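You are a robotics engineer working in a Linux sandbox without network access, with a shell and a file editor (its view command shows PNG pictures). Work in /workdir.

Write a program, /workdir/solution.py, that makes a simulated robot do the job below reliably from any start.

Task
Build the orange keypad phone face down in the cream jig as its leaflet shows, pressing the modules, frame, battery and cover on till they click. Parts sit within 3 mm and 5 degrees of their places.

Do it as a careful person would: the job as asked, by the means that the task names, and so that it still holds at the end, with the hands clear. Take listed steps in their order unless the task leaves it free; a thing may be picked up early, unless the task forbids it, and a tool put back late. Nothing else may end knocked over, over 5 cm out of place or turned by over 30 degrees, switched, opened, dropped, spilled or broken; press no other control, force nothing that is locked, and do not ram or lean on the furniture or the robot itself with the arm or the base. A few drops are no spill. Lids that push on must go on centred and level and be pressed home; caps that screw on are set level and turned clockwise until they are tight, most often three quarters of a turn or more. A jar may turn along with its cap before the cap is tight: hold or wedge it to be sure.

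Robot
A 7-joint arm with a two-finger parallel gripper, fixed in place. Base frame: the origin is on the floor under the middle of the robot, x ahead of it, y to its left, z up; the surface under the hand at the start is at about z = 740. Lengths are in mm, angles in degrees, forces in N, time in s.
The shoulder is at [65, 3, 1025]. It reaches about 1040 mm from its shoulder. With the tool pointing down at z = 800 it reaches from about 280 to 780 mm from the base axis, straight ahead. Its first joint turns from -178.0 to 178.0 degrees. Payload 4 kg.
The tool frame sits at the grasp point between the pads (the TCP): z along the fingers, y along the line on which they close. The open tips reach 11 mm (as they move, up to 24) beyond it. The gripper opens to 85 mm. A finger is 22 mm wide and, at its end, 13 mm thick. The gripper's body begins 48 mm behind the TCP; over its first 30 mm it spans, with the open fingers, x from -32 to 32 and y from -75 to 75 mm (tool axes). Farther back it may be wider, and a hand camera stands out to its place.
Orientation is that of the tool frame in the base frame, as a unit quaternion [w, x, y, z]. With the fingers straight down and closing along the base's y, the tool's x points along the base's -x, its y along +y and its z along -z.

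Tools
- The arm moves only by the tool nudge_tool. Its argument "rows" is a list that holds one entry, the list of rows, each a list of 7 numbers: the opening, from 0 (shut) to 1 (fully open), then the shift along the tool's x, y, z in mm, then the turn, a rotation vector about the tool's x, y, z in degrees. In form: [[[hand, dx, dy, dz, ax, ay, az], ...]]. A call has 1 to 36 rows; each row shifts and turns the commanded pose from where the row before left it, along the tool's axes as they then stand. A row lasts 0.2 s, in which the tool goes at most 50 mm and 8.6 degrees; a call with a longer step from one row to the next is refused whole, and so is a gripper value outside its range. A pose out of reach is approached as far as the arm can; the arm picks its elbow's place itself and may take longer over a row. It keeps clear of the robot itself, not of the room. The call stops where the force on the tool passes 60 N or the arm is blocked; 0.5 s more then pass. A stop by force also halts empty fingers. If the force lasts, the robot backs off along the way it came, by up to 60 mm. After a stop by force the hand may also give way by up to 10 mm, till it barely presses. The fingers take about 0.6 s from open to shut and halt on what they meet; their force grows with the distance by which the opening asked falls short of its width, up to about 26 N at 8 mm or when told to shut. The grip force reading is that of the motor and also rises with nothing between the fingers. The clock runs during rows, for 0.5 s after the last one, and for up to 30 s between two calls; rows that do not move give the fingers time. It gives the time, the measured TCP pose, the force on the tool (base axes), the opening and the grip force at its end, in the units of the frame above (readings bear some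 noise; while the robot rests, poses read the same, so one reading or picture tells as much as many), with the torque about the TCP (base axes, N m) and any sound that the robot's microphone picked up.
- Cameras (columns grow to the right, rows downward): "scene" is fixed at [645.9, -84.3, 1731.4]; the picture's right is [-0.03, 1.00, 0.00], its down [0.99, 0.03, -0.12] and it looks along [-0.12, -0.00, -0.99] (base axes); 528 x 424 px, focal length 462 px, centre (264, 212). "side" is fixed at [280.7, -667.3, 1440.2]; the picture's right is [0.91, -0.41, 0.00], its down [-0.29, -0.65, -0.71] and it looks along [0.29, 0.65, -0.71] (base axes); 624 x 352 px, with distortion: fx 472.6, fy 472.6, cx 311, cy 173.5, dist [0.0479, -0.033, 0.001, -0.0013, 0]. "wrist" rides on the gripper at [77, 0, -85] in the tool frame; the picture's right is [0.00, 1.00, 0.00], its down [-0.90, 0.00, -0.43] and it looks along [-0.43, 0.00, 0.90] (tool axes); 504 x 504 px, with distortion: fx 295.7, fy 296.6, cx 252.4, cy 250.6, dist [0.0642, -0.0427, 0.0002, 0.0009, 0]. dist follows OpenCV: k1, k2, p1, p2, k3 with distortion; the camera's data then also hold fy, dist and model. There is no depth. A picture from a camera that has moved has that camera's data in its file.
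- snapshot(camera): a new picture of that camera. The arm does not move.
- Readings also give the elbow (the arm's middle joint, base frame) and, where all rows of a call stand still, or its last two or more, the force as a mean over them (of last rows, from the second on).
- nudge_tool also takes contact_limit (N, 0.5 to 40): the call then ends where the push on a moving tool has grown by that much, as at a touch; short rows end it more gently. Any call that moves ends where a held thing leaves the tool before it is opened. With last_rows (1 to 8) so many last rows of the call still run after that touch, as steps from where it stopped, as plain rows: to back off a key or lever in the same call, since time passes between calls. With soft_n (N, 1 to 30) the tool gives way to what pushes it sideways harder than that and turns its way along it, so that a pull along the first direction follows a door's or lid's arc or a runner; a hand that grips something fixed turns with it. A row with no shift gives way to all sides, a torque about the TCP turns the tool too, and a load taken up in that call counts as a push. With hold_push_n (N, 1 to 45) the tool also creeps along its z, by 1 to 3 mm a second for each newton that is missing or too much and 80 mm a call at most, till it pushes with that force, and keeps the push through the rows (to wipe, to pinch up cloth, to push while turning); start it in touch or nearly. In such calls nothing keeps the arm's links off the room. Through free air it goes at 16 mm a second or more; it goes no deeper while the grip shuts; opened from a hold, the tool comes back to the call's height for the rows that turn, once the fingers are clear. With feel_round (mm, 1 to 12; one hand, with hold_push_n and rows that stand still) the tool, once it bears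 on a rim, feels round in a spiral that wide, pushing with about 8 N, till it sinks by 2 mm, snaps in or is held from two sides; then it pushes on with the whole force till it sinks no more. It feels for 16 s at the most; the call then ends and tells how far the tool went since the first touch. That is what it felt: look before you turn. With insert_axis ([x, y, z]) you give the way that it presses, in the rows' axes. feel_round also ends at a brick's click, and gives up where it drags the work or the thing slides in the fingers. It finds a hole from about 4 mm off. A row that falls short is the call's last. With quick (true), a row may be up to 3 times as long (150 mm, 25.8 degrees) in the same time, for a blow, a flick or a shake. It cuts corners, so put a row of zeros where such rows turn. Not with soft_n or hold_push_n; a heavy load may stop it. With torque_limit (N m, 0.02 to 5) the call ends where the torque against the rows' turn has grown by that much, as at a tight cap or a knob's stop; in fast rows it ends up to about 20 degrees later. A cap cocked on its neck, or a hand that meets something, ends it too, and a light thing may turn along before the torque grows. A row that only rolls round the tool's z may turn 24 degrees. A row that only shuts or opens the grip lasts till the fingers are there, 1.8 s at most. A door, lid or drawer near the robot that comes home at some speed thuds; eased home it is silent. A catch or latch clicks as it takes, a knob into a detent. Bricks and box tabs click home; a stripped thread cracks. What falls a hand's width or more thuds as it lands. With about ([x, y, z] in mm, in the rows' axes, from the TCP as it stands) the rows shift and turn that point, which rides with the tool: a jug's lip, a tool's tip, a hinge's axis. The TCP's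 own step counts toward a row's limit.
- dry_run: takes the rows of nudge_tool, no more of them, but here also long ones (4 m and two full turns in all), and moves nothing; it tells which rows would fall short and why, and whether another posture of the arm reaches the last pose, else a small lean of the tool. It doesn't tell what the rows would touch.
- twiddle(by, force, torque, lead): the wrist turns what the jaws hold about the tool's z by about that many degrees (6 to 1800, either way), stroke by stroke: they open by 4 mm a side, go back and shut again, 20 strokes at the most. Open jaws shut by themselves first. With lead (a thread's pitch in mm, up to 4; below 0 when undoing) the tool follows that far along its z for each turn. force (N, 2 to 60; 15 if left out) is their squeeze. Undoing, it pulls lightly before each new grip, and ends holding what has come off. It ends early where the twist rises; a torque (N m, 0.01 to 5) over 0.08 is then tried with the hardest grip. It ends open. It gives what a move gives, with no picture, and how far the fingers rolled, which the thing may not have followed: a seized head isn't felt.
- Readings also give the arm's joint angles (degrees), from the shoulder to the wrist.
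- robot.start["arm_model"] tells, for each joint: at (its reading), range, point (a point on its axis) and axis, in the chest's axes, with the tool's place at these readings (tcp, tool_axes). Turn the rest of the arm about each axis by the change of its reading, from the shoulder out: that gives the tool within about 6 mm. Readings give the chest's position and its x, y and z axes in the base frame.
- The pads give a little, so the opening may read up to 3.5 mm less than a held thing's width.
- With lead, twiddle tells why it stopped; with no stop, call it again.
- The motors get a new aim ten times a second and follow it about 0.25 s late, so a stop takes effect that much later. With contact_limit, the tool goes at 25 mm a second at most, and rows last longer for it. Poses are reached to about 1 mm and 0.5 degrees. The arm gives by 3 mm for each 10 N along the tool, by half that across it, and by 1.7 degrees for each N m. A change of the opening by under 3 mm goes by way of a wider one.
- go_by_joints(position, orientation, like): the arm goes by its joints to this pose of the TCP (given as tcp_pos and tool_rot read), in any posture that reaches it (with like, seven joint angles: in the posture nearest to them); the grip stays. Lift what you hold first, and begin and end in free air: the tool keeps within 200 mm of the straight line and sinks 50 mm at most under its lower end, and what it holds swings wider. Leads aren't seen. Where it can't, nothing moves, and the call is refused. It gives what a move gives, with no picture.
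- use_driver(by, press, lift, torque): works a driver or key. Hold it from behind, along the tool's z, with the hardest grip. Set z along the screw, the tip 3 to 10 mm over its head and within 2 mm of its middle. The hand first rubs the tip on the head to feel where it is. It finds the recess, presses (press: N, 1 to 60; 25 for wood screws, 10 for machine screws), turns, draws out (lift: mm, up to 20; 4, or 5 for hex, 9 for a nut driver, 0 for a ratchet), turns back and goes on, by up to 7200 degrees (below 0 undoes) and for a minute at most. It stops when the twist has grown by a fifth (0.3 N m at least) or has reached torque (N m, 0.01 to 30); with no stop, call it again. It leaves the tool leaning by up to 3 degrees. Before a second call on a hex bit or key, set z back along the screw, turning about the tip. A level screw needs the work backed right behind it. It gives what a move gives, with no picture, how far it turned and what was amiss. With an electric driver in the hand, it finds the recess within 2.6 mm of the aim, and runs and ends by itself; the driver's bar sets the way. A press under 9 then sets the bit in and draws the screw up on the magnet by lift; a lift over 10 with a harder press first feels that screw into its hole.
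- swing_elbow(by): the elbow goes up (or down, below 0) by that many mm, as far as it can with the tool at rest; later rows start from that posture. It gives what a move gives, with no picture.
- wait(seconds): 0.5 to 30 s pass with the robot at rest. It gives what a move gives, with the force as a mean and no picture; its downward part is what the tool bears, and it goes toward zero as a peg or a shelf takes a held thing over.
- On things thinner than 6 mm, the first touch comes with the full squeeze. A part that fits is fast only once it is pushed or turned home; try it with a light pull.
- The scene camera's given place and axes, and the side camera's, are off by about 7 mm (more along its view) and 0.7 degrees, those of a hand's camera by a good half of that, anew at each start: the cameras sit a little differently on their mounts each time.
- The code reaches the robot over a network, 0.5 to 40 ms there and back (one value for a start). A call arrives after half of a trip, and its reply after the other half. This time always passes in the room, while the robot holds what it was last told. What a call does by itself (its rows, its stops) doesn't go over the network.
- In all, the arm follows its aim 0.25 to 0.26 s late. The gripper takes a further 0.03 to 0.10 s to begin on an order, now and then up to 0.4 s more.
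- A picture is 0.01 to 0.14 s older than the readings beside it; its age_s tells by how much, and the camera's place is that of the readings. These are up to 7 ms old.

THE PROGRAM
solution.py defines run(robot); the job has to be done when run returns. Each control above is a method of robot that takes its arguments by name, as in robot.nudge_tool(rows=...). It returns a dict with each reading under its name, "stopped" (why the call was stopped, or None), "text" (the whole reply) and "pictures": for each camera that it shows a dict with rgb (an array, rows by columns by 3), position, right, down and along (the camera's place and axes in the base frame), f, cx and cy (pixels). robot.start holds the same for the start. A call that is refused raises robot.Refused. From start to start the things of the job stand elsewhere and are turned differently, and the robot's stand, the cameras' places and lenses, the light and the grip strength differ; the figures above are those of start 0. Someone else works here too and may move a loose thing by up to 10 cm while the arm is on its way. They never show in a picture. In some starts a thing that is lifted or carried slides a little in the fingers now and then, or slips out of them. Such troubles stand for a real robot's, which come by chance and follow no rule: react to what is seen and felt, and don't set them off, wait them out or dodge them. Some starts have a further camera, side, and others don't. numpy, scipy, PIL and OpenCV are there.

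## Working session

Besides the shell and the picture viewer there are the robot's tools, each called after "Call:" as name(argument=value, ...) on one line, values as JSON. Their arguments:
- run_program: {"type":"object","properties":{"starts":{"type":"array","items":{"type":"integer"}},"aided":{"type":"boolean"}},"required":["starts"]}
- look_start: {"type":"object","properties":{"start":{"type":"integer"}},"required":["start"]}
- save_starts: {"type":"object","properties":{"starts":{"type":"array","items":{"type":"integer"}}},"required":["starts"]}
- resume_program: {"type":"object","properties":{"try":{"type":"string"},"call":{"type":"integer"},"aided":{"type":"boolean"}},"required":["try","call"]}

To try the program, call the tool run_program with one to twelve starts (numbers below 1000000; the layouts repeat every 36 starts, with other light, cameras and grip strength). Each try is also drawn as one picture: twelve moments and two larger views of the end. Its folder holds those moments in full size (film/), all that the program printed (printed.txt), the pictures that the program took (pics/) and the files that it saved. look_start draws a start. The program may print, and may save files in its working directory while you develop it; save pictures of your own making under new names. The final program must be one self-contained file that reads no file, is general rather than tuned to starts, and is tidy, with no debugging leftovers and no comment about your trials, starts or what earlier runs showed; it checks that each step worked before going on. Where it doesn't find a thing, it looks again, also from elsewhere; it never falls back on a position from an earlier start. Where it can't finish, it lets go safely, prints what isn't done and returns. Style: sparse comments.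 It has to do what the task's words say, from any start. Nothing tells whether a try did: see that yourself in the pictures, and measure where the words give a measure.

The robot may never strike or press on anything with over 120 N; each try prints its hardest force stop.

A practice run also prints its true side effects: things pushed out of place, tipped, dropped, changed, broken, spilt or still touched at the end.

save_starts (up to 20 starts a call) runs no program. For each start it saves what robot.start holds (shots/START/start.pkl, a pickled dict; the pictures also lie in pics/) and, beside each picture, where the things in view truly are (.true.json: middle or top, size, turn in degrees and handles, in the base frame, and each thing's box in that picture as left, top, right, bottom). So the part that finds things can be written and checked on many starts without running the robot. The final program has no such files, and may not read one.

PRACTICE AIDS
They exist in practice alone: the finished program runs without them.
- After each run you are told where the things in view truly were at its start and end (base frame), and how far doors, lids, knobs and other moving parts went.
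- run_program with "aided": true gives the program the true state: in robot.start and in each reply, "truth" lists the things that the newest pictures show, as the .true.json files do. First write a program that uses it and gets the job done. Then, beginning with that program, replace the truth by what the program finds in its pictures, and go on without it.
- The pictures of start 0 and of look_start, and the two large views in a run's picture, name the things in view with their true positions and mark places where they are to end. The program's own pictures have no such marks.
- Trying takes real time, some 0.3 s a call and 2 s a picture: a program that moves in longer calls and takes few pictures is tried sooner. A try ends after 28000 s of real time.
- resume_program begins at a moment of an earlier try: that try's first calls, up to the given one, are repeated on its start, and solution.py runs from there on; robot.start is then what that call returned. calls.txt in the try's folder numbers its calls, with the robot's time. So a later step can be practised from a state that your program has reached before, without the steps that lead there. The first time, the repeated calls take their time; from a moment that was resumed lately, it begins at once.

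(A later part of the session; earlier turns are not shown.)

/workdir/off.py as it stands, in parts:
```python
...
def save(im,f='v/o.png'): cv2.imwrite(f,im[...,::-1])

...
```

View /workdir/runs/045_start215/film.png

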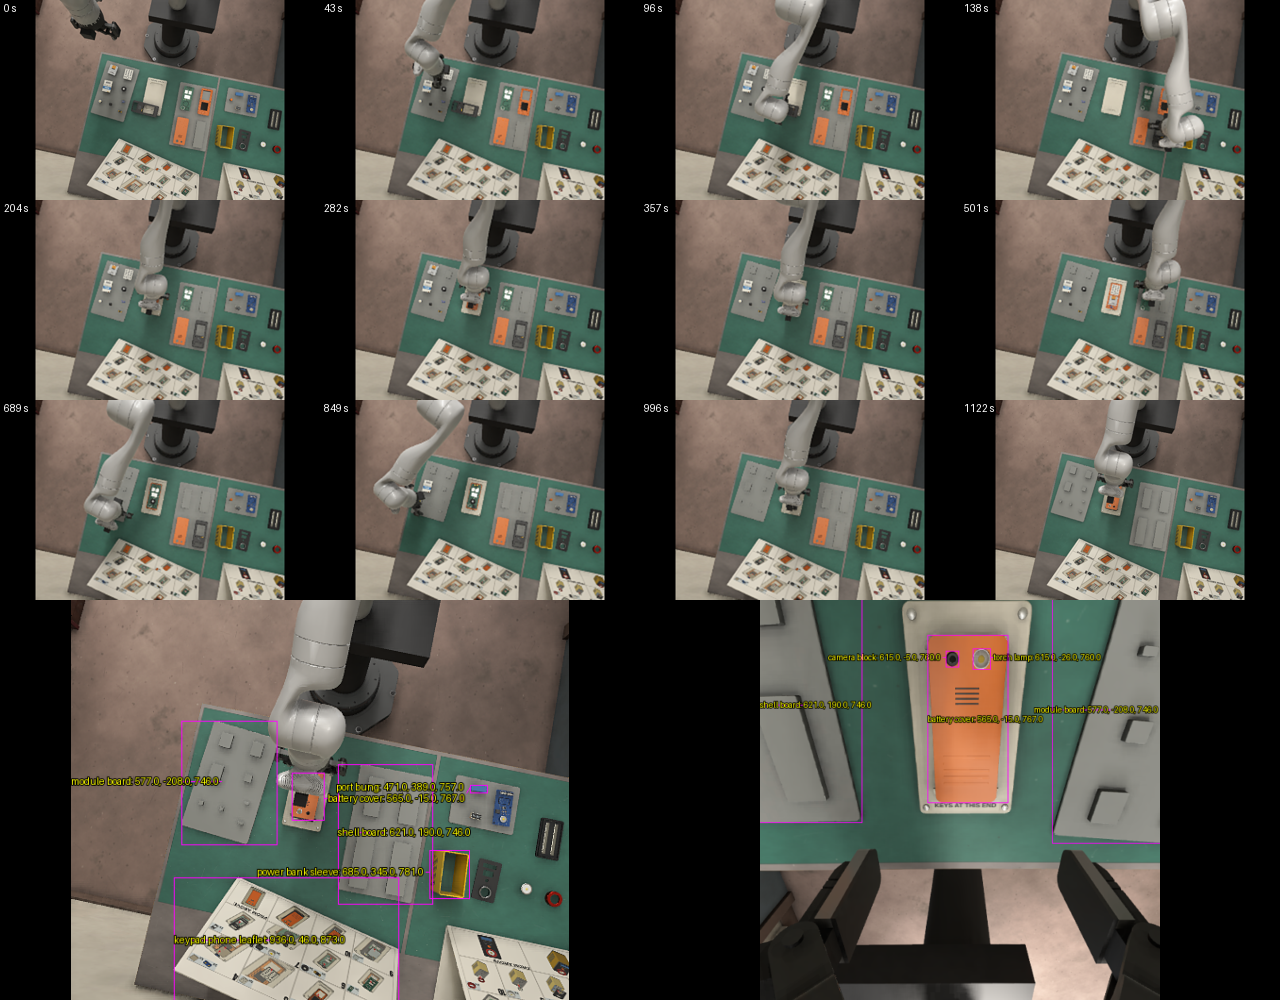

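```bash
cd /workdir && cat runs/045_start215/printed.txt | head -60; ls runs/045_start215/pics | wc -l; ls runs/045_start215/film; tail -5 runs/045_start215/calls.txt | cut -c1-200
```

```text
The phone is built.
174
00_0s.png
01_43s.png
02_96s.png
03_138s.png
04_204s.png
05_282s.png
06_357s.png
07_501s.png
08_689s.png
09_849s.png
10_996s.png
11_1122s.png
728 1116.0 s nudge_tool
729 1118.7 s nudge_tool
730 1119.7 s wait
731 1119.7 s snapshot
732 1121.9 s nudge_tool
```

```bash
cd /workdir && ls runs/045_start215/pics | grep png | tr '\n' ' '; echo; grep -n snapshot runs/045_start215/calls.txt | awk '{printf "%s(%s) ", $1,$2}' | cut -c1-3000
```

```text
000_scene.png 000_side.png 000_wrist.png 005_wrist.png 009_wrist.png 013_wrist.png 016_wrist.png 020_wrist.png 024_wrist.png 028_wrist.png 032_wrist.png 036_wrist.png 040_wrist.png 044_wrist.png 048_wrist.png 052_wrist.png 080_wrist.png 083_wrist.png 087_wrist.png 090_wrist.png 092_wrist.png 102_wrist.png 105_wrist.png 109_wrist.png 128_wrist.png 163_wrist.png 166_wrist.png 170_wrist.png 173_wrist.png 183_wrist.png 199_wrist.png 209_wrist.png 212_wrist.png 216_wrist.png 219_wrist.png 230_wrist.png 272_wrist.png 282_wrist.png 285_wrist.png 288_wrist.png 292_wrist.png 309_wrist.png 331_wrist.png 341_wrist.png 345_wrist.png 348_wrist.png 351_wrist.png 359_wrist.png 406_wrist.png 417_wrist.png 420_wrist.png 423_wrist.png 426_wrist.png 439_wrist.png 464_wrist.png 467_wrist.png 470_wrist.png 473_wrist.png 483_wrist.png 501_wrist.png 512_wrist.png 515_wrist.png 518_wrist.png 521_wrist.png 538_wrist.png 576_wrist.png 579_wrist.png 582_wrist.png 585_wrist.png 599_wrist.png 615_wrist.png 618_wrist.png 621_wrist.png 625_wrist.png 636_wrist.png 654_wrist.png 658_wrist.png 661_wrist.png 664_wrist.png 680_wrist.png 725_wrist.png 736_wrist.png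 739_wrist.png 742_wrist.png 745_wrist.png 768_wrist.png 786_wrist.png 
4:4(10.3) 7:7(15.1) 10:10(19.4) 13:13(24.2) 16:16(28.9) 19:19(33.2) 22:22(44.0) 25:25(51.5) 28:28(56.9) 31:31(61.0) 34:34(83.6) 37:37(87.6) 40:40(97.3) 62:62(139.1) 65:65(142.8) 68:68(151.0) 71:71(154.6) 73:73(156.0) 81:81(171.5) 84:84(175.2) 87:87(180.8) 104:104(205.3) 136:136(245.0) 139:139(249.2) 142:142(252.8) 145:145(258.6) 154:154(273.1) 169:169(293.4) 178:178(308.3) 181:181(314.1) 184:184(319.2) 187:187(324.7) 197:197(340.9) 237:237(389.6) 246:246(405.5) 249:249(409.7) 252:252(413.3) 255:255(423.5) 271:271(450.3) 292:292(480.1) 302:302(498.1) 305:305(502.4) 308:308(506.1) 311:311(513.3) 319:319(526.4) 364:364(580.8) 374:374(598.1) 377:377(602.5) 380:380(606.2) 383:383(615.4) 395:395(633.4) 419:419(664.7) 422:422(669.1) 425:425(672.9) 428:428(682.8) 437:437(697.5) 455:455(721.1) 465:465(737.5) 468:468(742.1) 471:471(745.7) 474:474(753.5) 490:490(776.0) 527:527(822.1) 530:530(827.0) 533:533(830.5) 536:536(838.9) 549:549(858.2) 565:565(880.6) 568:568(885.6) 571:571(889.4) 574:574(898.5) 585:585(917.2) 603:603(942.1) 606:606(946.9) 609:609(950.6) 612:612(957.6) 628:628(980.7) 672:672(1034.8) 682:682(1051.3) 685:685(1056.0) 688:688(1059.7) 691:691(1066.9) 714:714(1096.1) 731:731(1119.7) 
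```

```bash
cd /workdir && python -c "
from PIL import Image
n=['199','272','331','406','654','725']
W=Image.new('RGB',(504*3,504*2))
for i,k in enumerate(n):
    W.paste(Image.open(f'runs/045_start215/pics/{k}_wrist.png').convert('RGB'),(504*(i%3),504*(i//3)))
W.save('/tmp/m215.png')"
```

```text
(no output)
```

View /tmp/m215.png

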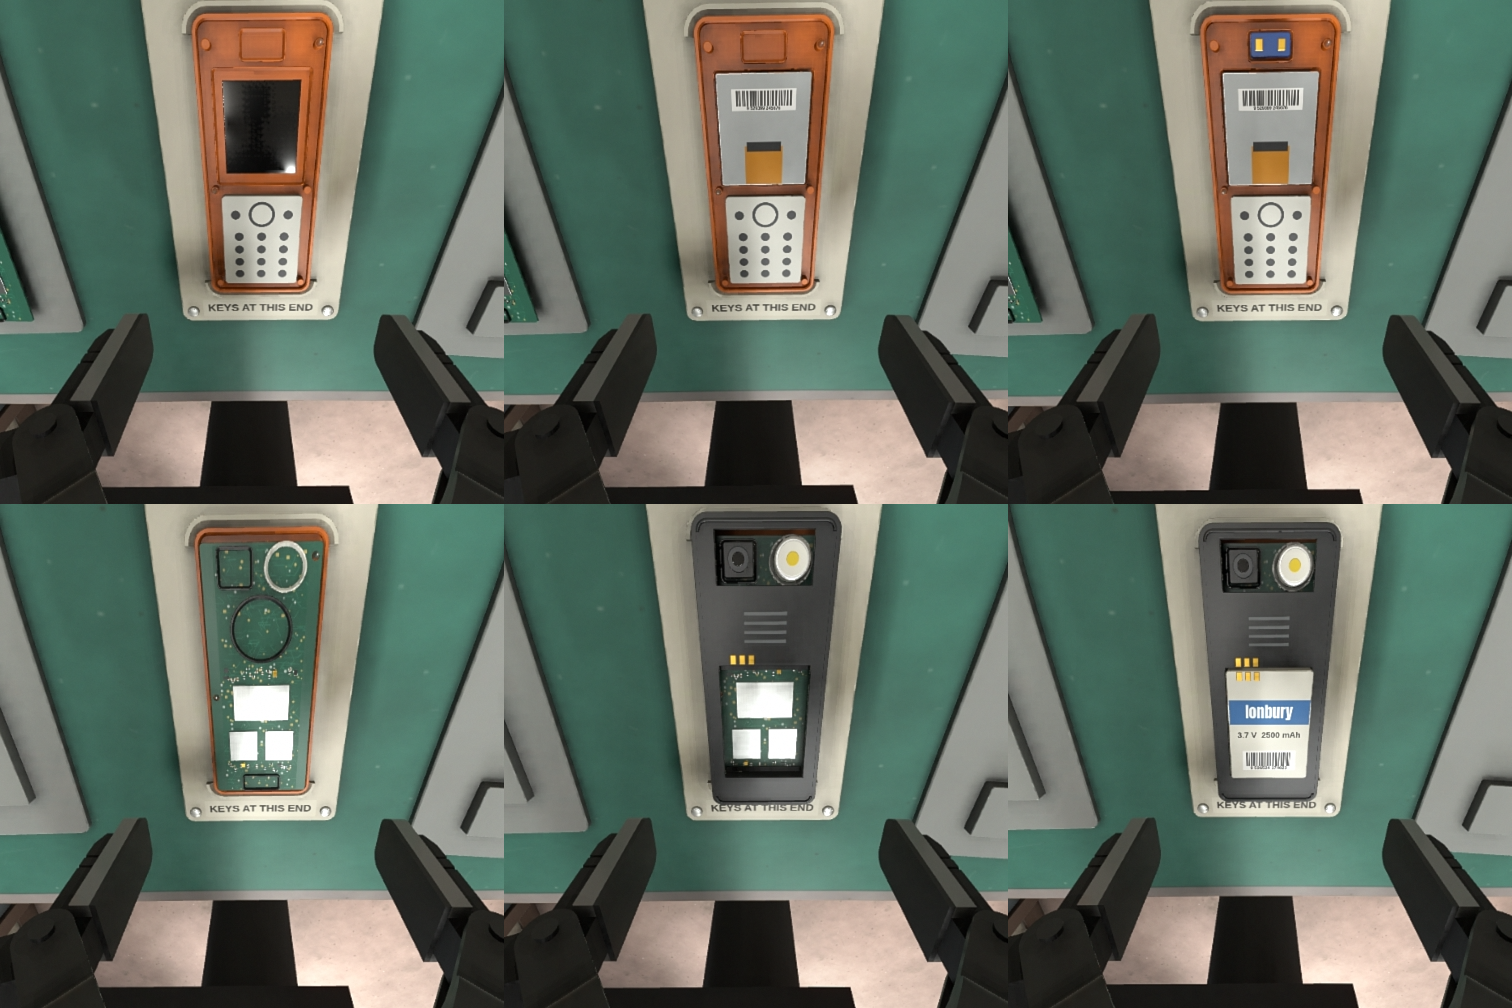

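Call:
run_program(starts=[216,217,218,219,220,221,222,223,224,225,226,227])

```text
start 216: the program ran to its end; ended at 1049 s after 667 calls; force stops 0; side effects: none; picture: runs/046_start216/film.png
truly, at the start (base frame, mm): front housing middle [508.0, 110.0, 757.0], turned -82.0 degrees; rubber keypad middle [484.0, -231.0, 755.0], turned -91.0 degrees; display module middle [478.0, -310.0, 754.0], turned -98.0 degrees; earpiece middle [619.0, -225.0, 754.0], turned -89.0 degrees; main board middle [521.0, 21.0, 754.0], turned -84.0 degrees; round loudspeaker middle [558.0, -236.0, 755.0], turned -94.0 degrees; camera block middle [645.0, -282.0, 756.0], turned -88.0 degrees; torch lamp middle [642.0, -334.0, 756.0], turned -94.0 degrees; buzzer motor middle [669.0, -229.0, 755.0], turned -99.0 degrees; middle frame middle [592.0, -94.0, 757.0], turned -38.0 degrees; block battery middle [563.0, -316.0, 757.0], turned -90.0 degrees; battery cover middle [679.0, 43.0, 754.0], turned -82.0 degrees; shell board middle [594.0, 77.0, 746.0], turned -82.0 degrees; push button middle [505.0, 255.0, 757.0], turned -90.0 degrees; port bung middle [471.0, 289.0, 757.0], turned -87.0 degrees; charge display middle [539.0, 293.0, 757.0], turned -94.0 degrees
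truly, at the end (base frame, mm): front housing middle [565.0, -116.0, 753.0], turned -90.0 degrees; rubber keypad middle [534.0, -116.0, 751.0], turned -90.0 degrees; display module middle [587.0, -116.0, 752.0], turned -90.0 degrees; earpiece middle [619.0, -115.0, 752.0], turned -90.0 degrees; main board middle [565.0, -116.0, 756.0], turned -90.0 degrees; round loudspeaker middle [592.0, -116.0, 759.0], turned -91.0 degrees; camera block middle [615.0, -105.0, 760.0], turned -89.0 degrees; torch lamp middle [615.0, -126.0, 760.0], turned -92.0 degrees; buzzer motor middle [512.0, -116.0, 759.0], turned -90.0 degrees; middle frame middle [565.0, -116.0, 760.0], turned -90.0 degrees; block battery middle [547.0, -116.0, 763.0], turned -90.0 degrees; battery cover middle [565.0, -116.0, 767.0], turned -90.0 degrees; module board middle [576.0, -277.0, 746.0], turned -94.0 degrees; shell board middle [594.0, 77.0, 746.0], turned -82.0 degrees; keypad phone leaflet middle [912.0, -124.0, 873.0], turned -97.0 degrees; power bank sleeve middle [685.0, 245.0, 781.0], turned -87.0 degrees
The phone is built.

start 217: the program ran to its end; ended at 1053 s after 678 calls; force stops 0; side effects: none; picture: runs/046_start217/film.png
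truly, at the start (base frame, mm): front housing middle [535.0, 276.0, 757.0], turned -84.0 degrees; rubber keypad middle [484.0, -48.0, 755.0], turned -90.0 degrees; display module middle [480.0, -128.0, 754.0], turned -97.0 degrees; earpiece middle [620.0, -40.0, 754.0], turned -88.0 degrees; main board middle [544.0, 187.0, 754.0], turned -86.0 degrees; round loudspeaker middle [559.0, -52.0, 755.0], turned -93.0 degrees; camera block middle [647.0, -96.0, 756.0], turned -87.0 degrees; torch lamp middle [645.0, -148.0, 756.0], turned -93.0 degrees; buzzer motor middle [670.0, -42.0, 755.0], turned -98.0 degrees; middle frame middle [694.0, 292.0, 759.0], turned -84.0 degrees; block battery middle [565.0, -132.0, 757.0], turned -89.0 degrees; battery cover middle [703.0, 203.0, 754.0], turned -84.0 degrees; module board middle [577.0, -93.0, 746.0], turned -93.0 degrees; shell board middle [619.0, 240.0, 746.0], turned -84.0 degrees
truly, at the end (base frame, mm): front housing middle [565.0, 85.0, 753.0], turned -90.0 degrees; rubber keypad middle [533.0, 85.0, 751.0], turned -90.0 degrees; display module middle [587.0, 85.0, 752.0], turned -90.0 degrees; earpiece middle [619.0, 85.0, 752.0], turned -90.0 degrees; main board middle [565.0, 85.0, 756.0], turned -90.0 degrees; round loudspeaker middle [591.0, 85.0, 759.0], turned -91.0 degrees; camera block middle [615.0, 96.0, 760.0], turned -90.0 degrees; torch lamp middle [615.0, 75.0, 760.0], turned -90.0 degrees; buzzer motor middle [512.0, 85.0, 759.0], turned -89.0 degrees; middle frame middle [565.0, 85.0, 760.0], turned -89.0 degrees; block battery middle [547.0, 85.0, 763.0], turned -90.0 degrees; battery cover middle [565.0, 85.0, 767.0], turned -89.0 degrees; module board middle [577.0, -93.0, 746.0],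 turned -93.0 degrees; shell board middle [619.0, 240.0, 746.0], turned -84.0 degrees; push button middle [505.0, 455.0, 757.0], turned -90.0 degrees; keypad phone leaflet middle [928.0, 73.0, 873.0], turned -91.0 degrees
The phone is built.

start 218: the program ran to its end; ended at 1202 s after 745 calls; force stops 0; side effects: none; picture: runs/046_start218/film.png
truly, at the start (base frame, mm): front housing middle [591.0, 239.0, 757.0], turned -91.0 degrees; rubber keypad middle [611.0, -90.0, 755.0], turned -81.0 degrees; display module middle [619.0, -170.0, 754.0], turned -88.0 degrees; earpiece middle [744.0, -62.0, 754.0], turned -79.0 degrees; main board middle [588.0, 149.0, 754.0], turned -93.0 degrees; round loudspeaker middle [686.0, -83.0, 755.0], turned -84.0 degrees; camera block middle [779.0, -113.0, 756.0], turned -78.0 degrees; torch lamp middle [784.0, -165.0, 756.0], turned -84.0 degrees; buzzer motor middle [794.0, -57.0, 755.0], turned -89.0 degrees; middle frame middle [759.0, 267.0, 757.0], turned -1.0 degrees; block battery middle [704.0, -161.0, 757.0], turned -80.0 degrees; battery cover middle [748.0, 145.0, 754.0], turned -91.0 degrees; shell board middle [670.0, 192.0, 746.0], turned -91.0 degrees
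truly, at the end (base frame, mm): front housing middle [665.0, 34.0, 753.0], turned -90.0 degrees; rubber keypad middle [633.0, 34.0, 751.0], turned -90.0 degrees; display module middle [687.0, 34.0, 752.0], turned -90.0 degrees; earpiece middle [719.0, 34.0, 752.0], turned -90.0 degrees; main board middle [665.0, 34.0, 756.0], turned -90.0 degrees; round loudspeaker middle [691.0, 34.0, 759.0], turned -90.0 degrees; camera block middle [715.0, 45.0, 760.0], turned -89.0 degrees; torch lamp middle [715.0, 24.0, 760.0], turned -88.0 degrees; buzzer motor middle [612.0, 34.0, 759.0], turned -89.0 degrees; middle frame middle [665.0, 34.0, 760.0], turned -90.0 degrees; block battery middle [647.0, 34.0, 763.0], turned -90.0 degrees; battery cover middle [665.0, 34.0, 767.0], turned -90.0 degrees; shell board middle [670.0, 192.0, 746.0], turned -91.0 degrees; module board middle [710.0, -120.0, 746.0], turned -84.0 degrees; keypad phone leaflet middle [992.0, 115.0, 873.0], turned -84.0 degrees; push button middle [605.0, 405.0, 757.0], turned -90.0 degrees
The phone is built.

start 219: the program ran to its end; ended at 1334 s after 866 calls; force stops 0; side effects: none; picture: runs/046_start219/film.png
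truly, at the start (base frame, mm): front housing middle [529.0, 344.0, 757.0], turned -96.0 degrees; rubber keypad middle [556.0, -15.0, 755.0], turned -98.0 degrees; display module middle [541.0, -94.0, 754.0], turned -105.0 degrees; earpiece middle [692.0, -26.0, 754.0], turned -96.0 degrees; main board middle [520.0, 255.0, 754.0], turned -98.0 degrees; round loudspeaker middle [630.0, -29.0, 755.0], turned -101.0 degrees; camera block middle [711.0, -86.0, 756.0], turned -95.0 degrees; torch lamp middle [701.0, -137.0, 756.0], turned -101.0 degrees; buzzer motor middle [741.0, -36.0, 755.0], turned -106.0 degrees; middle frame middle [672.0, 121.0, 752.0], turned 69.0 degrees; block battery middle [624.0, -110.0, 757.0], turned -97.0 degrees; battery cover middle [679.0, 239.0, 754.0], turned -96.0 degrees; module board middle [642.0, -73.0, 746.0], turned -101.0 degrees
truly, at the end (base frame, mm): front housing middle [565.0, 85.0, 753.0], turned -90.0 degrees; rubber keypad middle [533.0, 85.0, 751.0], turned -90.0 degrees; display module middle [587.0, 84.0, 752.0], turned -90.0 degrees; earpiece middle [619.0, 84.0, 752.0], turned -90.0 degrees; main board middle [565.0, 84.0, 756.0], turned -90.0 degrees; round loudspeaker middle [591.0, 84.0, 759.0], turned -91.0 degrees; camera block middle [615.0, 95.0, 760.0], turned -90.0 degrees; torch lamp middle [615.0, 74.0, 760.0], turned -90.0 degrees; buzzer motor middle [512.0, 84.0, 759.0], turned -91.0 degrees; middle frame middle [565.0, 85.0, 760.0], turned -90.0 degrees; block battery middle [547.0, 84.0, 763.0], turned -90.0 degrees; battery cover middle [565.0, 85.0, 767.0], turned -90.0 degrees; module board middle [642.0, -73.0, 746.0], turned -101.0 degrees; shell board middle [604.0, 292.0, 746.0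], turned -96.0 degrees; keypad phone leaflet middle [922.0, 158.0, 873.0], turned -93.0 degrees; power bank sleeve middle [685.0, 445.0, 781.0], turned -87.0 degrees
the arm stopped: stopped in row 16: the held thing left the tool; the commanded pose is now the measured one
the arm stopped: stopped in row 15: the held thing left the tool; the commanded pose is now the measured one
the arm stopped: stopped in row 18: the held thing left the tool; the commanded pose is now the measured one
The phone is built.

start 220: the program ran to its end; ended at 1090 s after 688 calls; force stops 0; side effects: none; picture: runs/046_start220/film.png
truly, at the start (base frame, mm): front housing middle [496.0, 74.0, 757.0], turned -92.0 degrees; rubber keypad middle [470.0, -243.0, 755.0], turned -88.0 degrees; display module middle [468.0, -323.0, 754.0], turned -95.0 degrees; earpiece middle [606.0, -231.0, 754.0], turned -86.0 degrees; main board middle [493.0, -16.0, 754.0], turned -94.0 degrees; round loudspeaker middle [545.0, -245.0, 755.0], turned -91.0 degrees; camera block middle [634.0, -287.0, 756.0], turned -85.0 degrees; torch lamp middle [633.0, -339.0, 756.0], turned -91.0 degrees; buzzer motor middle [656.0, -232.0, 755.0], turned -96.0 degrees; middle frame middle [692.0, 61.0, 759.0], turned 50.0 degrees; block battery middle [553.0, -325.0, 757.0], turned -87.0 degrees; battery cover middle [653.0, -22.0, 754.0], turned -92.0 degrees; shell board middle [575.0, 26.0, 746.0], turned -92.0 degrees; module board middle [564.0, -285.0, 746.0], turned -91.0 degrees
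truly, at the end (base frame, mm): front housing middle [565.0, -116.0, 753.0], turned -90.0 degrees; rubber keypad middle [533.0, -116.0, 751.0], turned -90.0 degrees; display module middle [587.0, -116.0, 752.0], turned -90.0 degrees; earpiece middle [619.0, -116.0, 752.0], turned -90.0 degrees; main board middle [565.0, -116.0, 756.0], turned -90.0 degrees; round loudspeaker middle [591.0, -116.0, 759.0], turned -100.0 degrees; camera block middle [615.0, -105.0, 760.0], turned -90.0 degrees; torch lamp middle [615.0, -126.0, 760.0], turned -90.0 degrees; buzzer motor middle [512.0, -116.0, 759.0], turned -89.0 degrees; middle frame middle [565.0, -116.0, 760.0], turned -90.0 degrees; block battery middle [547.0, -116.0, 763.0], turned -90.0 degrees; battery cover middle [565.0, -116.0, 767.0], turned -90.0 degrees; shell board middle [575.0, 26.0, 746.0], turned -92.0 degrees; module board middle [564.0, -285.0, 746.0], turned -91.0 degrees; keypad phone leaflet middle [908.0, -175.0, 873.0], turned -91.0 degrees; power bank sleeve middle [685.0, 245.0, 781.0], turned -87.0 degrees
The phone is built.

start 221: the program ran to its end; ended at 1097 s after 672 calls; force stops 0; side effects: none; picture: runs/046_start221/film.png
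truly, at the start (base frame, mm): front housing middle [537.0, 259.0, 757.0], turned -90.0 degrees; rubber keypad middle [575.0, -101.0, 755.0], turned -76.0 degrees; display module middle [590.0, -180.0, 754.0], turned -83.0 degrees; earpiece middle [704.0, -60.0, 754.0], turned -74.0 degrees; main board middle [537.0, 169.0, 754.0], turned -92.0 degrees; round loudspeaker middle [648.0, -86.0, 755.0], turned -79.0 degrees; camera block middle [744.0, -108.0, 756.0], turned -73.0 degrees; torch lamp middle [754.0, -159.0, 756.0], turned -79.0 degrees; buzzer motor middle [753.0, -50.0, 755.0], turned -84.0 degrees; middle frame middle [653.0, 90.0, 755.0], turned 62.0 degrees; block battery middle [674.0, -163.0, 757.0], turned -75.0 degrees; battery cover middle [697.0, 169.0, 754.0], turned -90.0 degrees; shell board middle [617.0, 214.0, 746.0], turned -90.0 degrees; push button middle [555.0, 405.0, 757.0], turned -90.0 degrees
truly, at the end (base frame, mm): front housing middle [615.0, 34.0, 753.0], turned -90.0 degrees; rubber keypad middle [583.0, 35.0, 751.0], turned -90.0 degrees; display module middle [637.0, 35.0, 752.0], turned -90.0 degrees; earpiece middle [669.0, 34.0, 752.0], turned -90.0 degrees; main board middle [615.0, 34.0, 756.0], turned -90.0 degrees; round loudspeaker middle [642.0, 34.0, 759.0], turned -90.0 degrees; camera block middle [665.0, 45.0, 760.0], turned -90.0 degrees; torch lamp middle [665.0, 24.0, 760.0], turned -90.0 degrees; buzzer motor middle [562.0, 34.0, 759.0], turned -90.0 degrees; middle frame middle [615.0, 34.0, 760.0], turned -90.0 degrees; block battery middle [597.0, 35.0, 763.0], turned -90.0 degrees; battery cover middle [615.0, 34.0, 767.0], turned -90.0 degrees; shell board middle [617.0, 214.0, 746.0], turned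 -90.0 degrees; module board middle [676.0, -122.0, 746.0], turned -79.0 degrees; push button middle [555.0, 405.0, 757.0], turned -90.0 degrees; power bank sleeve middle [735.0, 395.0, 781.0], turned -87.0 degrees
The phone is built.

start 222: the program ran to its end; ended at 1104 s after 682 calls; force stops 0; side effects: none; picture: runs/046_start222/film.png
truly, at the start (base frame, mm): front housing middle [497.0, 233.0, 757.0], turned -90.0 degrees; rubber keypad middle [413.0, -155.0, 755.0], turned -88.0 degrees; display module middle [412.0, -235.0, 754.0], turned -95.0 degrees; earpiece middle [548.0, -142.0, 754.0], turned -86.0 degrees; main board middle [498.0, 143.0, 754.0], turned -92.0 degrees; round loudspeaker middle [488.0, -156.0, 755.0], turned -91.0 degrees; camera block middle [578.0, -197.0, 756.0], turned -85.0 degrees; torch lamp middle [577.0, -249.0, 756.0], turned -91.0 degrees; buzzer motor middle [598.0, -142.0, 755.0], turned -96.0 degrees; middle frame middle [421.0, 13.0, 754.0], turned 55.0 degrees; block battery middle [497.0, -236.0, 757.0], turned -87.0 degrees; battery cover middle [658.0, 144.0, 754.0], turned -90.0 degrees; module board middle [508.0, -196.0, 746.0], turned -91.0 degrees
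truly, at the end (base frame, mm): front housing middle [515.0, -15.0, 753.0], turned -90.0 degrees; rubber keypad middle [484.0, -15.0, 751.0], turned -90.0 degrees; display module middle [537.0, -15.0, 752.0], turned -90.0 degrees; earpiece middle [570.0, -15.0, 752.0], turned -90.0 degrees; main board middle [516.0, -15.0, 756.0], turned -90.0 degrees; round loudspeaker middle [542.0, -15.0, 759.0], turned -90.0 degrees; camera block middle [566.0, -4.0, 760.0], turned -90.0 degrees; torch lamp middle [566.0, -25.0, 760.0], turned -90.0 degrees; buzzer motor middle [463.0, -15.0, 759.0], turned -91.0 degrees; middle frame middle [515.0, -15.0, 760.0], turned -90.0 degrees; block battery middle [497.0, -15.0, 763.0], turned -90.0 degrees; battery cover middle [515.0, -15.0, 767.0], turned -90.0 degrees; module board middle [508.0, -196.0, 746.0], turned -91.0 degrees; shell board middle [578.0, 189.0, 746.0], turned -90.0 degrees; push button middle [455.0, 355.0, 757.0], turned -90.0 degrees; keypad phone leaflet middle [868.0, 3.0, 873.0], turned -84.0 degrees
The phone is built.

start 223: the program ran to its end; ended at 1316 s after 849 calls; force stops 0; side effects: none; picture: runs/046_start223/film.png
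truly, at the start (base frame, mm): front housing middle [603.0, 194.0, 757.0], turned -85.0 degrees; rubber keypad middle [586.0, -159.0, 755.0], turned -87.0 degrees; display module middle [585.0, -239.0, 754.0], turned -94.0 degrees; earpiece middle [721.0, -145.0, 754.0], turned -85.0 degrees; main board middle [610.0, 105.0, 754.0], turned -87.0 degrees; round loudspeaker middle [661.0, -160.0, 755.0], turned -90.0 degrees; camera block middle [751.0, -200.0, 756.0], turned -84.0 degrees; torch lamp middle [750.0, -252.0, 756.0], turned -90.0 degrees; buzzer motor middle [771.0, -145.0, 755.0], turned -95.0 degrees; middle frame middle [776.0, 252.0, 754.0], turned -80.0 degrees; block battery middle [670.0, -240.0, 757.0], turned -86.0 degrees; battery cover middle [770.0, 118.0, 754.0], turned -85.0 degrees; module board middle [681.0, -200.0, 746.0], turned -90.0 degrees
truly, at the end (base frame, mm): front housing middle [665.0, -15.0, 753.0], turned -90.0 degrees; rubber keypad middle [634.0, -15.0, 751.0], turned -89.0 degrees; display module middle [687.0, -15.0, 752.0], turned -90.0 degrees; main board middle [665.0, -15.0, 756.0], turned -90.0 degrees; round loudspeaker middle [692.0, -15.0, 759.0], turned -90.0 degrees; camera block middle [715.0, -4.0, 760.0], turned -89.0 degrees; torch lamp middle [715.0, -25.0, 760.0], turned -91.0 degrees; middle frame middle [665.0, -15.0, 760.0], turned -90.0 degrees; block battery middle [647.0, -15.0, 763.0], turned -90.0 degrees; battery cover middle [665.0, -15.0, 767.0], turned -90.0 degrees; shell board middle [686.0, 156.0, 746.0], turned -85.0 degrees; module board middle [681.0, -200.0, 746.0], turned -90.0 degrees; keypad phone leaflet middle [1005.0, -6.0, 873.0], turned -100.0 degrees; push button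 middle [605.0, 355.0, 757.0], turned -90.0 degrees; power bank sleeve middle [785.0, 345.0, 781.0], turned -87.0 degrees; port bung middle [571.0, 389.0, 757.0], turned -87.0 degrees
The phone is built.

start 224: the program ran to its end; ended at 1260 s after 781 calls; force stops 0; side effects: none; picture: runs/046_start224/film.png
truly, at the start (base frame, mm): front housing middle [582.0, 256.0, 757.0], turned -99.0 degrees; rubber keypad middle [595.0, -87.0, 755.0], turned -98.0 degrees; display module middle [580.0, -166.0, 754.0], turned -105.0 degrees; earpiece middle [731.0, -98.0, 754.0], turned -96.0 degrees; main board middle [568.0, 167.0, 754.0], turned -101.0 degrees; round loudspeaker middle [669.0, -101.0, 755.0], turned -101.0 degrees; camera block middle [750.0, -157.0, 756.0], turned -95.0 degrees; torch lamp middle [740.0, -208.0, 756.0], turned -101.0 degrees; buzzer motor middle [780.0, -107.0, 755.0], turned -106.0 degrees; middle frame middle [524.0, 117.0, 755.0], turned 104.0 degrees; block battery middle [664.0, -181.0, 757.0], turned -97.0 degrees; battery cover middle [726.0, 142.0, 754.0], turned -99.0 degrees; module board middle [681.0, -144.0, 746.0], turned -101.0 degrees
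truly, at the end (base frame, mm): front housing middle [615.0, 35.0, 753.0], turned -90.0 degrees; rubber keypad middle [584.0, 35.0, 751.0], turned -90.0 degrees; display module middle [637.0, 35.0, 752.0], turned -90.0 degrees; earpiece middle [669.0, 35.0, 752.0], turned -90.0 degrees; main board middle [615.0, 35.0, 756.0], turned -90.0 degrees; round loudspeaker middle [642.0, 35.0, 759.0], turned -91.0 degrees; camera block middle [665.0, 46.0, 760.0], turned -90.0 degrees; torch lamp middle [665.0, 25.0, 760.0], turned -89.0 degrees; buzzer motor middle [562.0, 35.0, 759.0], turned -88.0 degrees; middle frame middle [615.0, 35.0, 760.0], turned -90.0 degrees; block battery middle [597.0, 35.0, 763.0], turned -90.0 degrees; battery cover middle [615.0, 35.0, 767.0], turned -90.0 degrees; shell board middle [654.0, 199.0, 746.0], turned -99.0 degrees; module board middle [681.0, -144.0, 746.0], turned -101.0 degrees; push button middle [555.0, 405.0, 757.0], turned -90.0 degrees; power bank sleeve middle [735.0, 395.0, 781.0], turned -87.0 degrees
the arm stopped: stopped in row 14: the held thing left the tool; the commanded pose is now the measured one
the buzzer has slid in the fingers
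the arm stopped: stopped in row 1: the held thing left the tool; the commanded pose is now the measured one
The phone is built.

start 225: the program ran to its end; ended at 1298 s after 804 calls; force stops 0; side effects: none; picture: runs/046_start225/film.png
truly, at the start (base frame, mm): front housing middle [515.0, 332.0, 757.0], turned -96.0 degrees; rubber keypad middle [515.0, -63.0, 755.0], turned -88.0 degrees; display module middle [513.0, -143.0, 754.0], turned -95.0 degrees; earpiece middle [651.0, -52.0, 754.0], turned -86.0 degrees; main board middle [505.0, 243.0, 754.0], turned -98.0 degrees; round loudspeaker middle [590.0, -65.0, 755.0], turned -91.0 degrees; camera block middle [679.0, -107.0, 756.0], turned -85.0 degrees; torch lamp middle [678.0, -159.0, 756.0], turned -91.0 degrees; buzzer motor middle [701.0, -53.0, 755.0], turned -96.0 degrees; middle frame middle [704.0, 79.0, 751.0], turned 29.0 degrees; block battery middle [598.0, -145.0, 757.0], turned -87.0 degrees; battery cover middle [664.0, 225.0, 754.0], turned -96.0 degrees; module board middle [609.0, -106.0, 746.0], turned -91.0 degrees
truly, at the end (base frame, mm): front housing middle [565.0, 85.0, 753.0], turned -90.0 degrees; rubber keypad middle [533.0, 85.0, 751.0], turned -90.0 degrees; display module middle [587.0, 85.0, 752.0], turned -90.0 degrees; earpiece middle [619.0, 85.0, 752.0], turned -90.0 degrees; main board middle [565.0, 85.0, 756.0], turned -91.0 degrees; round loudspeaker middle [591.0, 85.0, 759.0], turned -91.0 degrees; camera block middle [615.0, 95.0, 760.0], turned -90.0 degrees; torch lamp middle [615.0, 74.0, 760.0], turned -91.0 degrees; buzzer motor middle [512.0, 85.0, 759.0], turned -91.0 degrees; middle frame middle [565.0,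 85.0, 760.0], turned -90.0 degrees; block battery middle [547.0, 84.0, 763.0], turned -90.0 degrees; battery cover middle [565.0, 85.0, 767.0], turned -90.0 degrees; module board middle [609.0, -106.0, 746.0], turned -91.0 degrees; shell board middle [590.0, 279.0, 746.0], turned -96.0 degrees; push button middle [505.0, 455.0, 757.0], turned -90.0 degrees; keypad phone leaflet middle [932.0, 109.0, 873.0], turned -96.0 degrees
the housing slipped out
the arm stopped: stopped in row 2: the held thing left the tool; the commanded pose is now the measured one
the frame has slid in the fingers
the arm stopped: stopped in row 17: the held thing left the tool; the commanded pose is now the measured one
The phone is built.

start 226: the program ran to its end; ended at 1146 s after 698 calls; force stops 0; side effects: none; picture: runs/046_start226/film.png
truly, at the start (base frame, mm): front housing middle [560.0, 318.0, 757.0], turned -86.0 degrees; rubber keypad middle [561.0, -35.0, 755.0], turned -87.0 degrees; display module middle [561.0, -115.0, 754.0], turned -94.0 degrees; earpiece middle [696.0, -20.0, 754.0], turned -85.0 degrees; main board middle [566.0, 229.0, 754.0], turned -88.0 degrees; round loudspeaker middle [636.0, -35.0, 755.0], turned -90.0 degrees; camera block middle [726.0, -75.0, 756.0], turned -84.0 degrees; torch lamp middle [726.0, -127.0, 756.0], turned -90.0 degrees; buzzer motor middle [746.0, -20.0, 755.0], turned -95.0 degrees; middle frame middle [707.0, 93.0, 754.0], turned -31.0 degrees; block battery middle [646.0, -115.0, 757.0], turned -86.0 degrees; battery cover middle [725.0, 239.0, 754.0], turned -86.0 degrees; module board middle [656.0, -75.0, 746.0], turned -90.0 degrees
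truly, at the end (base frame, mm): front housing middle [615.0, 85.0, 753.0], turned -90.0 degrees; rubber keypad middle [583.0, 85.0, 751.0], turned -91.0 degrees; display module middle [637.0, 85.0, 752.0], turned -90.0 degrees; earpiece middle [669.0, 84.0, 752.0], turned -90.0 degrees; main board middle [615.0, 85.0, 756.0], turned -90.0 degrees; round loudspeaker middle [641.0, 85.0, 759.0], turned -91.0 degrees; camera block middle [665.0, 96.0, 760.0], turned -90.0 degrees; torch lamp middle [665.0, 75.0, 760.0], turned -91.0 degrees; buzzer motor middle [562.0, 85.0, 759.0], turned -90.0 degrees; middle frame middle [615.0, 85.0, 760.0], turned -90.0 degrees; block battery middle [597.0, 85.0, 763.0], turned -90.0 degrees; battery cover middle [615.0, 85.0, 767.0], turned -91.0 degrees; module board middle [656.0, -75.0, 746.0], turned -90.0 degrees; shell board middle [643.0, 279.0, 746.0], turned -86.0 degrees; push button middle [555.0, 455.0, 757.0], turned -90.0 degrees; power bank sleeve middle [735.0, 445.0, 781.0], turned -87.0 degrees
the arm stopped: stopped in row 17: the held thing left the tool; the commanded pose is now the measured one
The phone is built.

start 227: the program ran to its end; ended at 1054 s after 650 calls; force stops 0; side effects: none; picture: runs/046_start227/film.png
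truly, at the start (base frame, mm): front housing middle [507.0, 168.0, 757.0], turned -93.0 degrees; rubber keypad middle [524.0, -174.0, 755.0], turned -102.0 degrees; display module middle [503.0, -251.0, 754.0], turned -109.0 degrees; earpiece middle [658.0, -196.0, 754.0], turned -100.0 degrees; main board middle [502.0, 78.0, 754.0], turned -95.0 degrees; round loudspeaker middle [596.0, -194.0, 755.0], turned -105.0 degrees; camera block middle [672.0, -257.0, 756.0], turned -99.0 degrees; torch lamp middle [658.0, -307.0, 756.0], turned -105.0 degrees; buzzer motor middle [706.0, -209.0, 755.0], turned -110.0 degrees; middle frame middle [633.0, -31.0, 754.0], turned -113.0 degrees; block battery middle [584.0, -274.0, 757.0], turned -101.0 degrees; battery cover middle [662.0, 70.0, 754.0], turned -93.0 degrees; push button middle [505.0, 305.0, 757.0], turned -90.0 degrees; port bung middle [471.0, 339.0, 757.0], turned -87.0 degrees; shell board middle [585.0, 119.0, 746.0], turned -93.0 degrees; charge display middle [539.0, 343.0, 757.0], turned -94.0 degrees
truly, at the end (base frame, mm): front housing middle [565.0, -65.0, 753.0], turned -90.0 degrees; rubber keypad middle [533.0, -65.0, 751.0], turned -91.0 degrees; display module middle [587.0, -65.0, 752.0], turned -91.0 degrees; main board middle [565.0, -65.0, 756.0], turned -90.0 degrees; round loudspeaker middle [592.0, -65.0, 759.0], turned -91.0 degrees; camera block middle [615.0, -54.0, 760.0], turned -90.0 degrees; torch lamp middle [615.0, -75.0, 760.0], turned -91.0 degrees; middle frame middle [565.0, -65.0, 760.0], turned -90.0 degrees; block battery middle [547.0, -65.0, 763.0], turned -90.0 degrees; battery cover middle [565.0, -65.0, 767.0], turned -90.0 degrees; module board middle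 [605.0, -238.0, 746.0], turned -105.0 degrees; shell board middle [585.0, 119.0, 746.0], turned -93.0 degrees; keypad phone leaflet middle [900.0, 12.0, 873.0], turned -98.0 degrees; push button middle [505.0, 305.0, 757.0], turned -90.0 degrees; power bank sleeve middle [685.0, 295.0, 781.0], turned -87.0 degrees; port bung middle [471.0, 339.0, 757.0], turned -87.0 degrees
The phone is built.
```

```bash
cd /workdir; for r in 220 223 227; do echo == $r; ls runs/046_start$r/pics | grep png | sed 's/_wrist.png//' | tr '\n' ' '; echo; done; head -20 runs/046_start220/calls.txt; ls src; wc -l src/*; grep -n "speaker" solution.py
```

```text
== 220
000_scene.png 000_side.png 000 005 009 013 016 020 024 028 032 036 040 044 048 052 080 083 087 090 092 103 106 110 120 137 141 144 147 167 203 212 216 219 222 240 259 269 273 276 279 291 336 347 350 353 356 365 379 390 393 396 400 414 436 439 442 446 468 503 514 517 520 523 536 552 555 558 562 575 590 594 597 600 610 631 634 637 640 654 677 680 683 686 697 739 
== 223
000_scene.png 000_side.png 000 005 009 013 016 020 024 028 032 036 040 044 048 052 093 097 102 105 107 117 120 123 134 185 188 191 195 204 245 256 259 262 266 286 299 310 313 316 320 331 356 367 370 373 376 399 431 441 444 447 451 463 503 506 510 513 544 547 550 561 599 609 612 615 618 628 650 653 656 660 679 682 685 695 728 731 734 737 746 771 774 777 780 798 824 827 830 833 853 890 903 
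== 227
000_scene.png 000_side.png 000 005 009 013 016 020 024 028 032 036 041 045 049 053 081 085 089 092 094 104 107 111 125 156 160 163 166 178 194 205 208 211 215 225 251 262 265 268 272 285 325 336 339 342 346 357 375 386 389 392 395 405 419 422 425 429 438 452 462 465 468 471 506 537 541 544 547 562 583 586 589 593 603 619 622 626 630 640 660 663 666 669 682 702 
1 8.5 s go_by_joints
2 10.6 s nudge_tool
3 11.6 s wait
4 11.6 s snapshot
5 15.4 s nudge_tool
6 16.4 s wait
7 16.4 s snapshot
8 19.8 s nudge_tool
9 20.8 s wait
10 20.8 s snapshot
11 24.6 s nudge_tool
12 25.6 s wait
13 25.6 s snapshot
14 29.4 s nudge_tool
15 30.4 s wait
16 30.4 s snapshot
17 33.8 s nudge_tool
18 34.8 s wait
19 34.8 s snapshot
20 47.2 s nudge_tool
a_head.py
b_shapes.py
c_view.py
c_w_search.py
d_arm.py
e_parts.py
f_job.py
g_build.py
z_dev.py
   62 src/a_head.py
  150 src/b_shapes.py
  154 src/c_view.py
  205 src/c_w_search.py
  175 src/d_arm.py
  131 src/e_parts.py
  296 src/f_job.py
  462 src/g_build.py
   19 src/z_dev.py
 1654 total
176:    "speaker": Shape(7, 0, Face("dark", 0, 0, 4.4, 23.4, wall=5.5), Face("metal", 0, 0, 6.6, 9.1)),
204:    "speaker": [Shape(7, 0, Face("dark", 0, 0, 6.8, 23.6, wall=4.5)),
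806:    "speaker": Part((0, 26.6, 7.9), 2.2, 3.5, 1.6, snaps=True, spot=(0, 0, 6.8), spare="keypad"),
1147:        for name, near in (("jig", (self.nests["speaker"] + self.nests["board"]) / 2), ("frame", None)):
```

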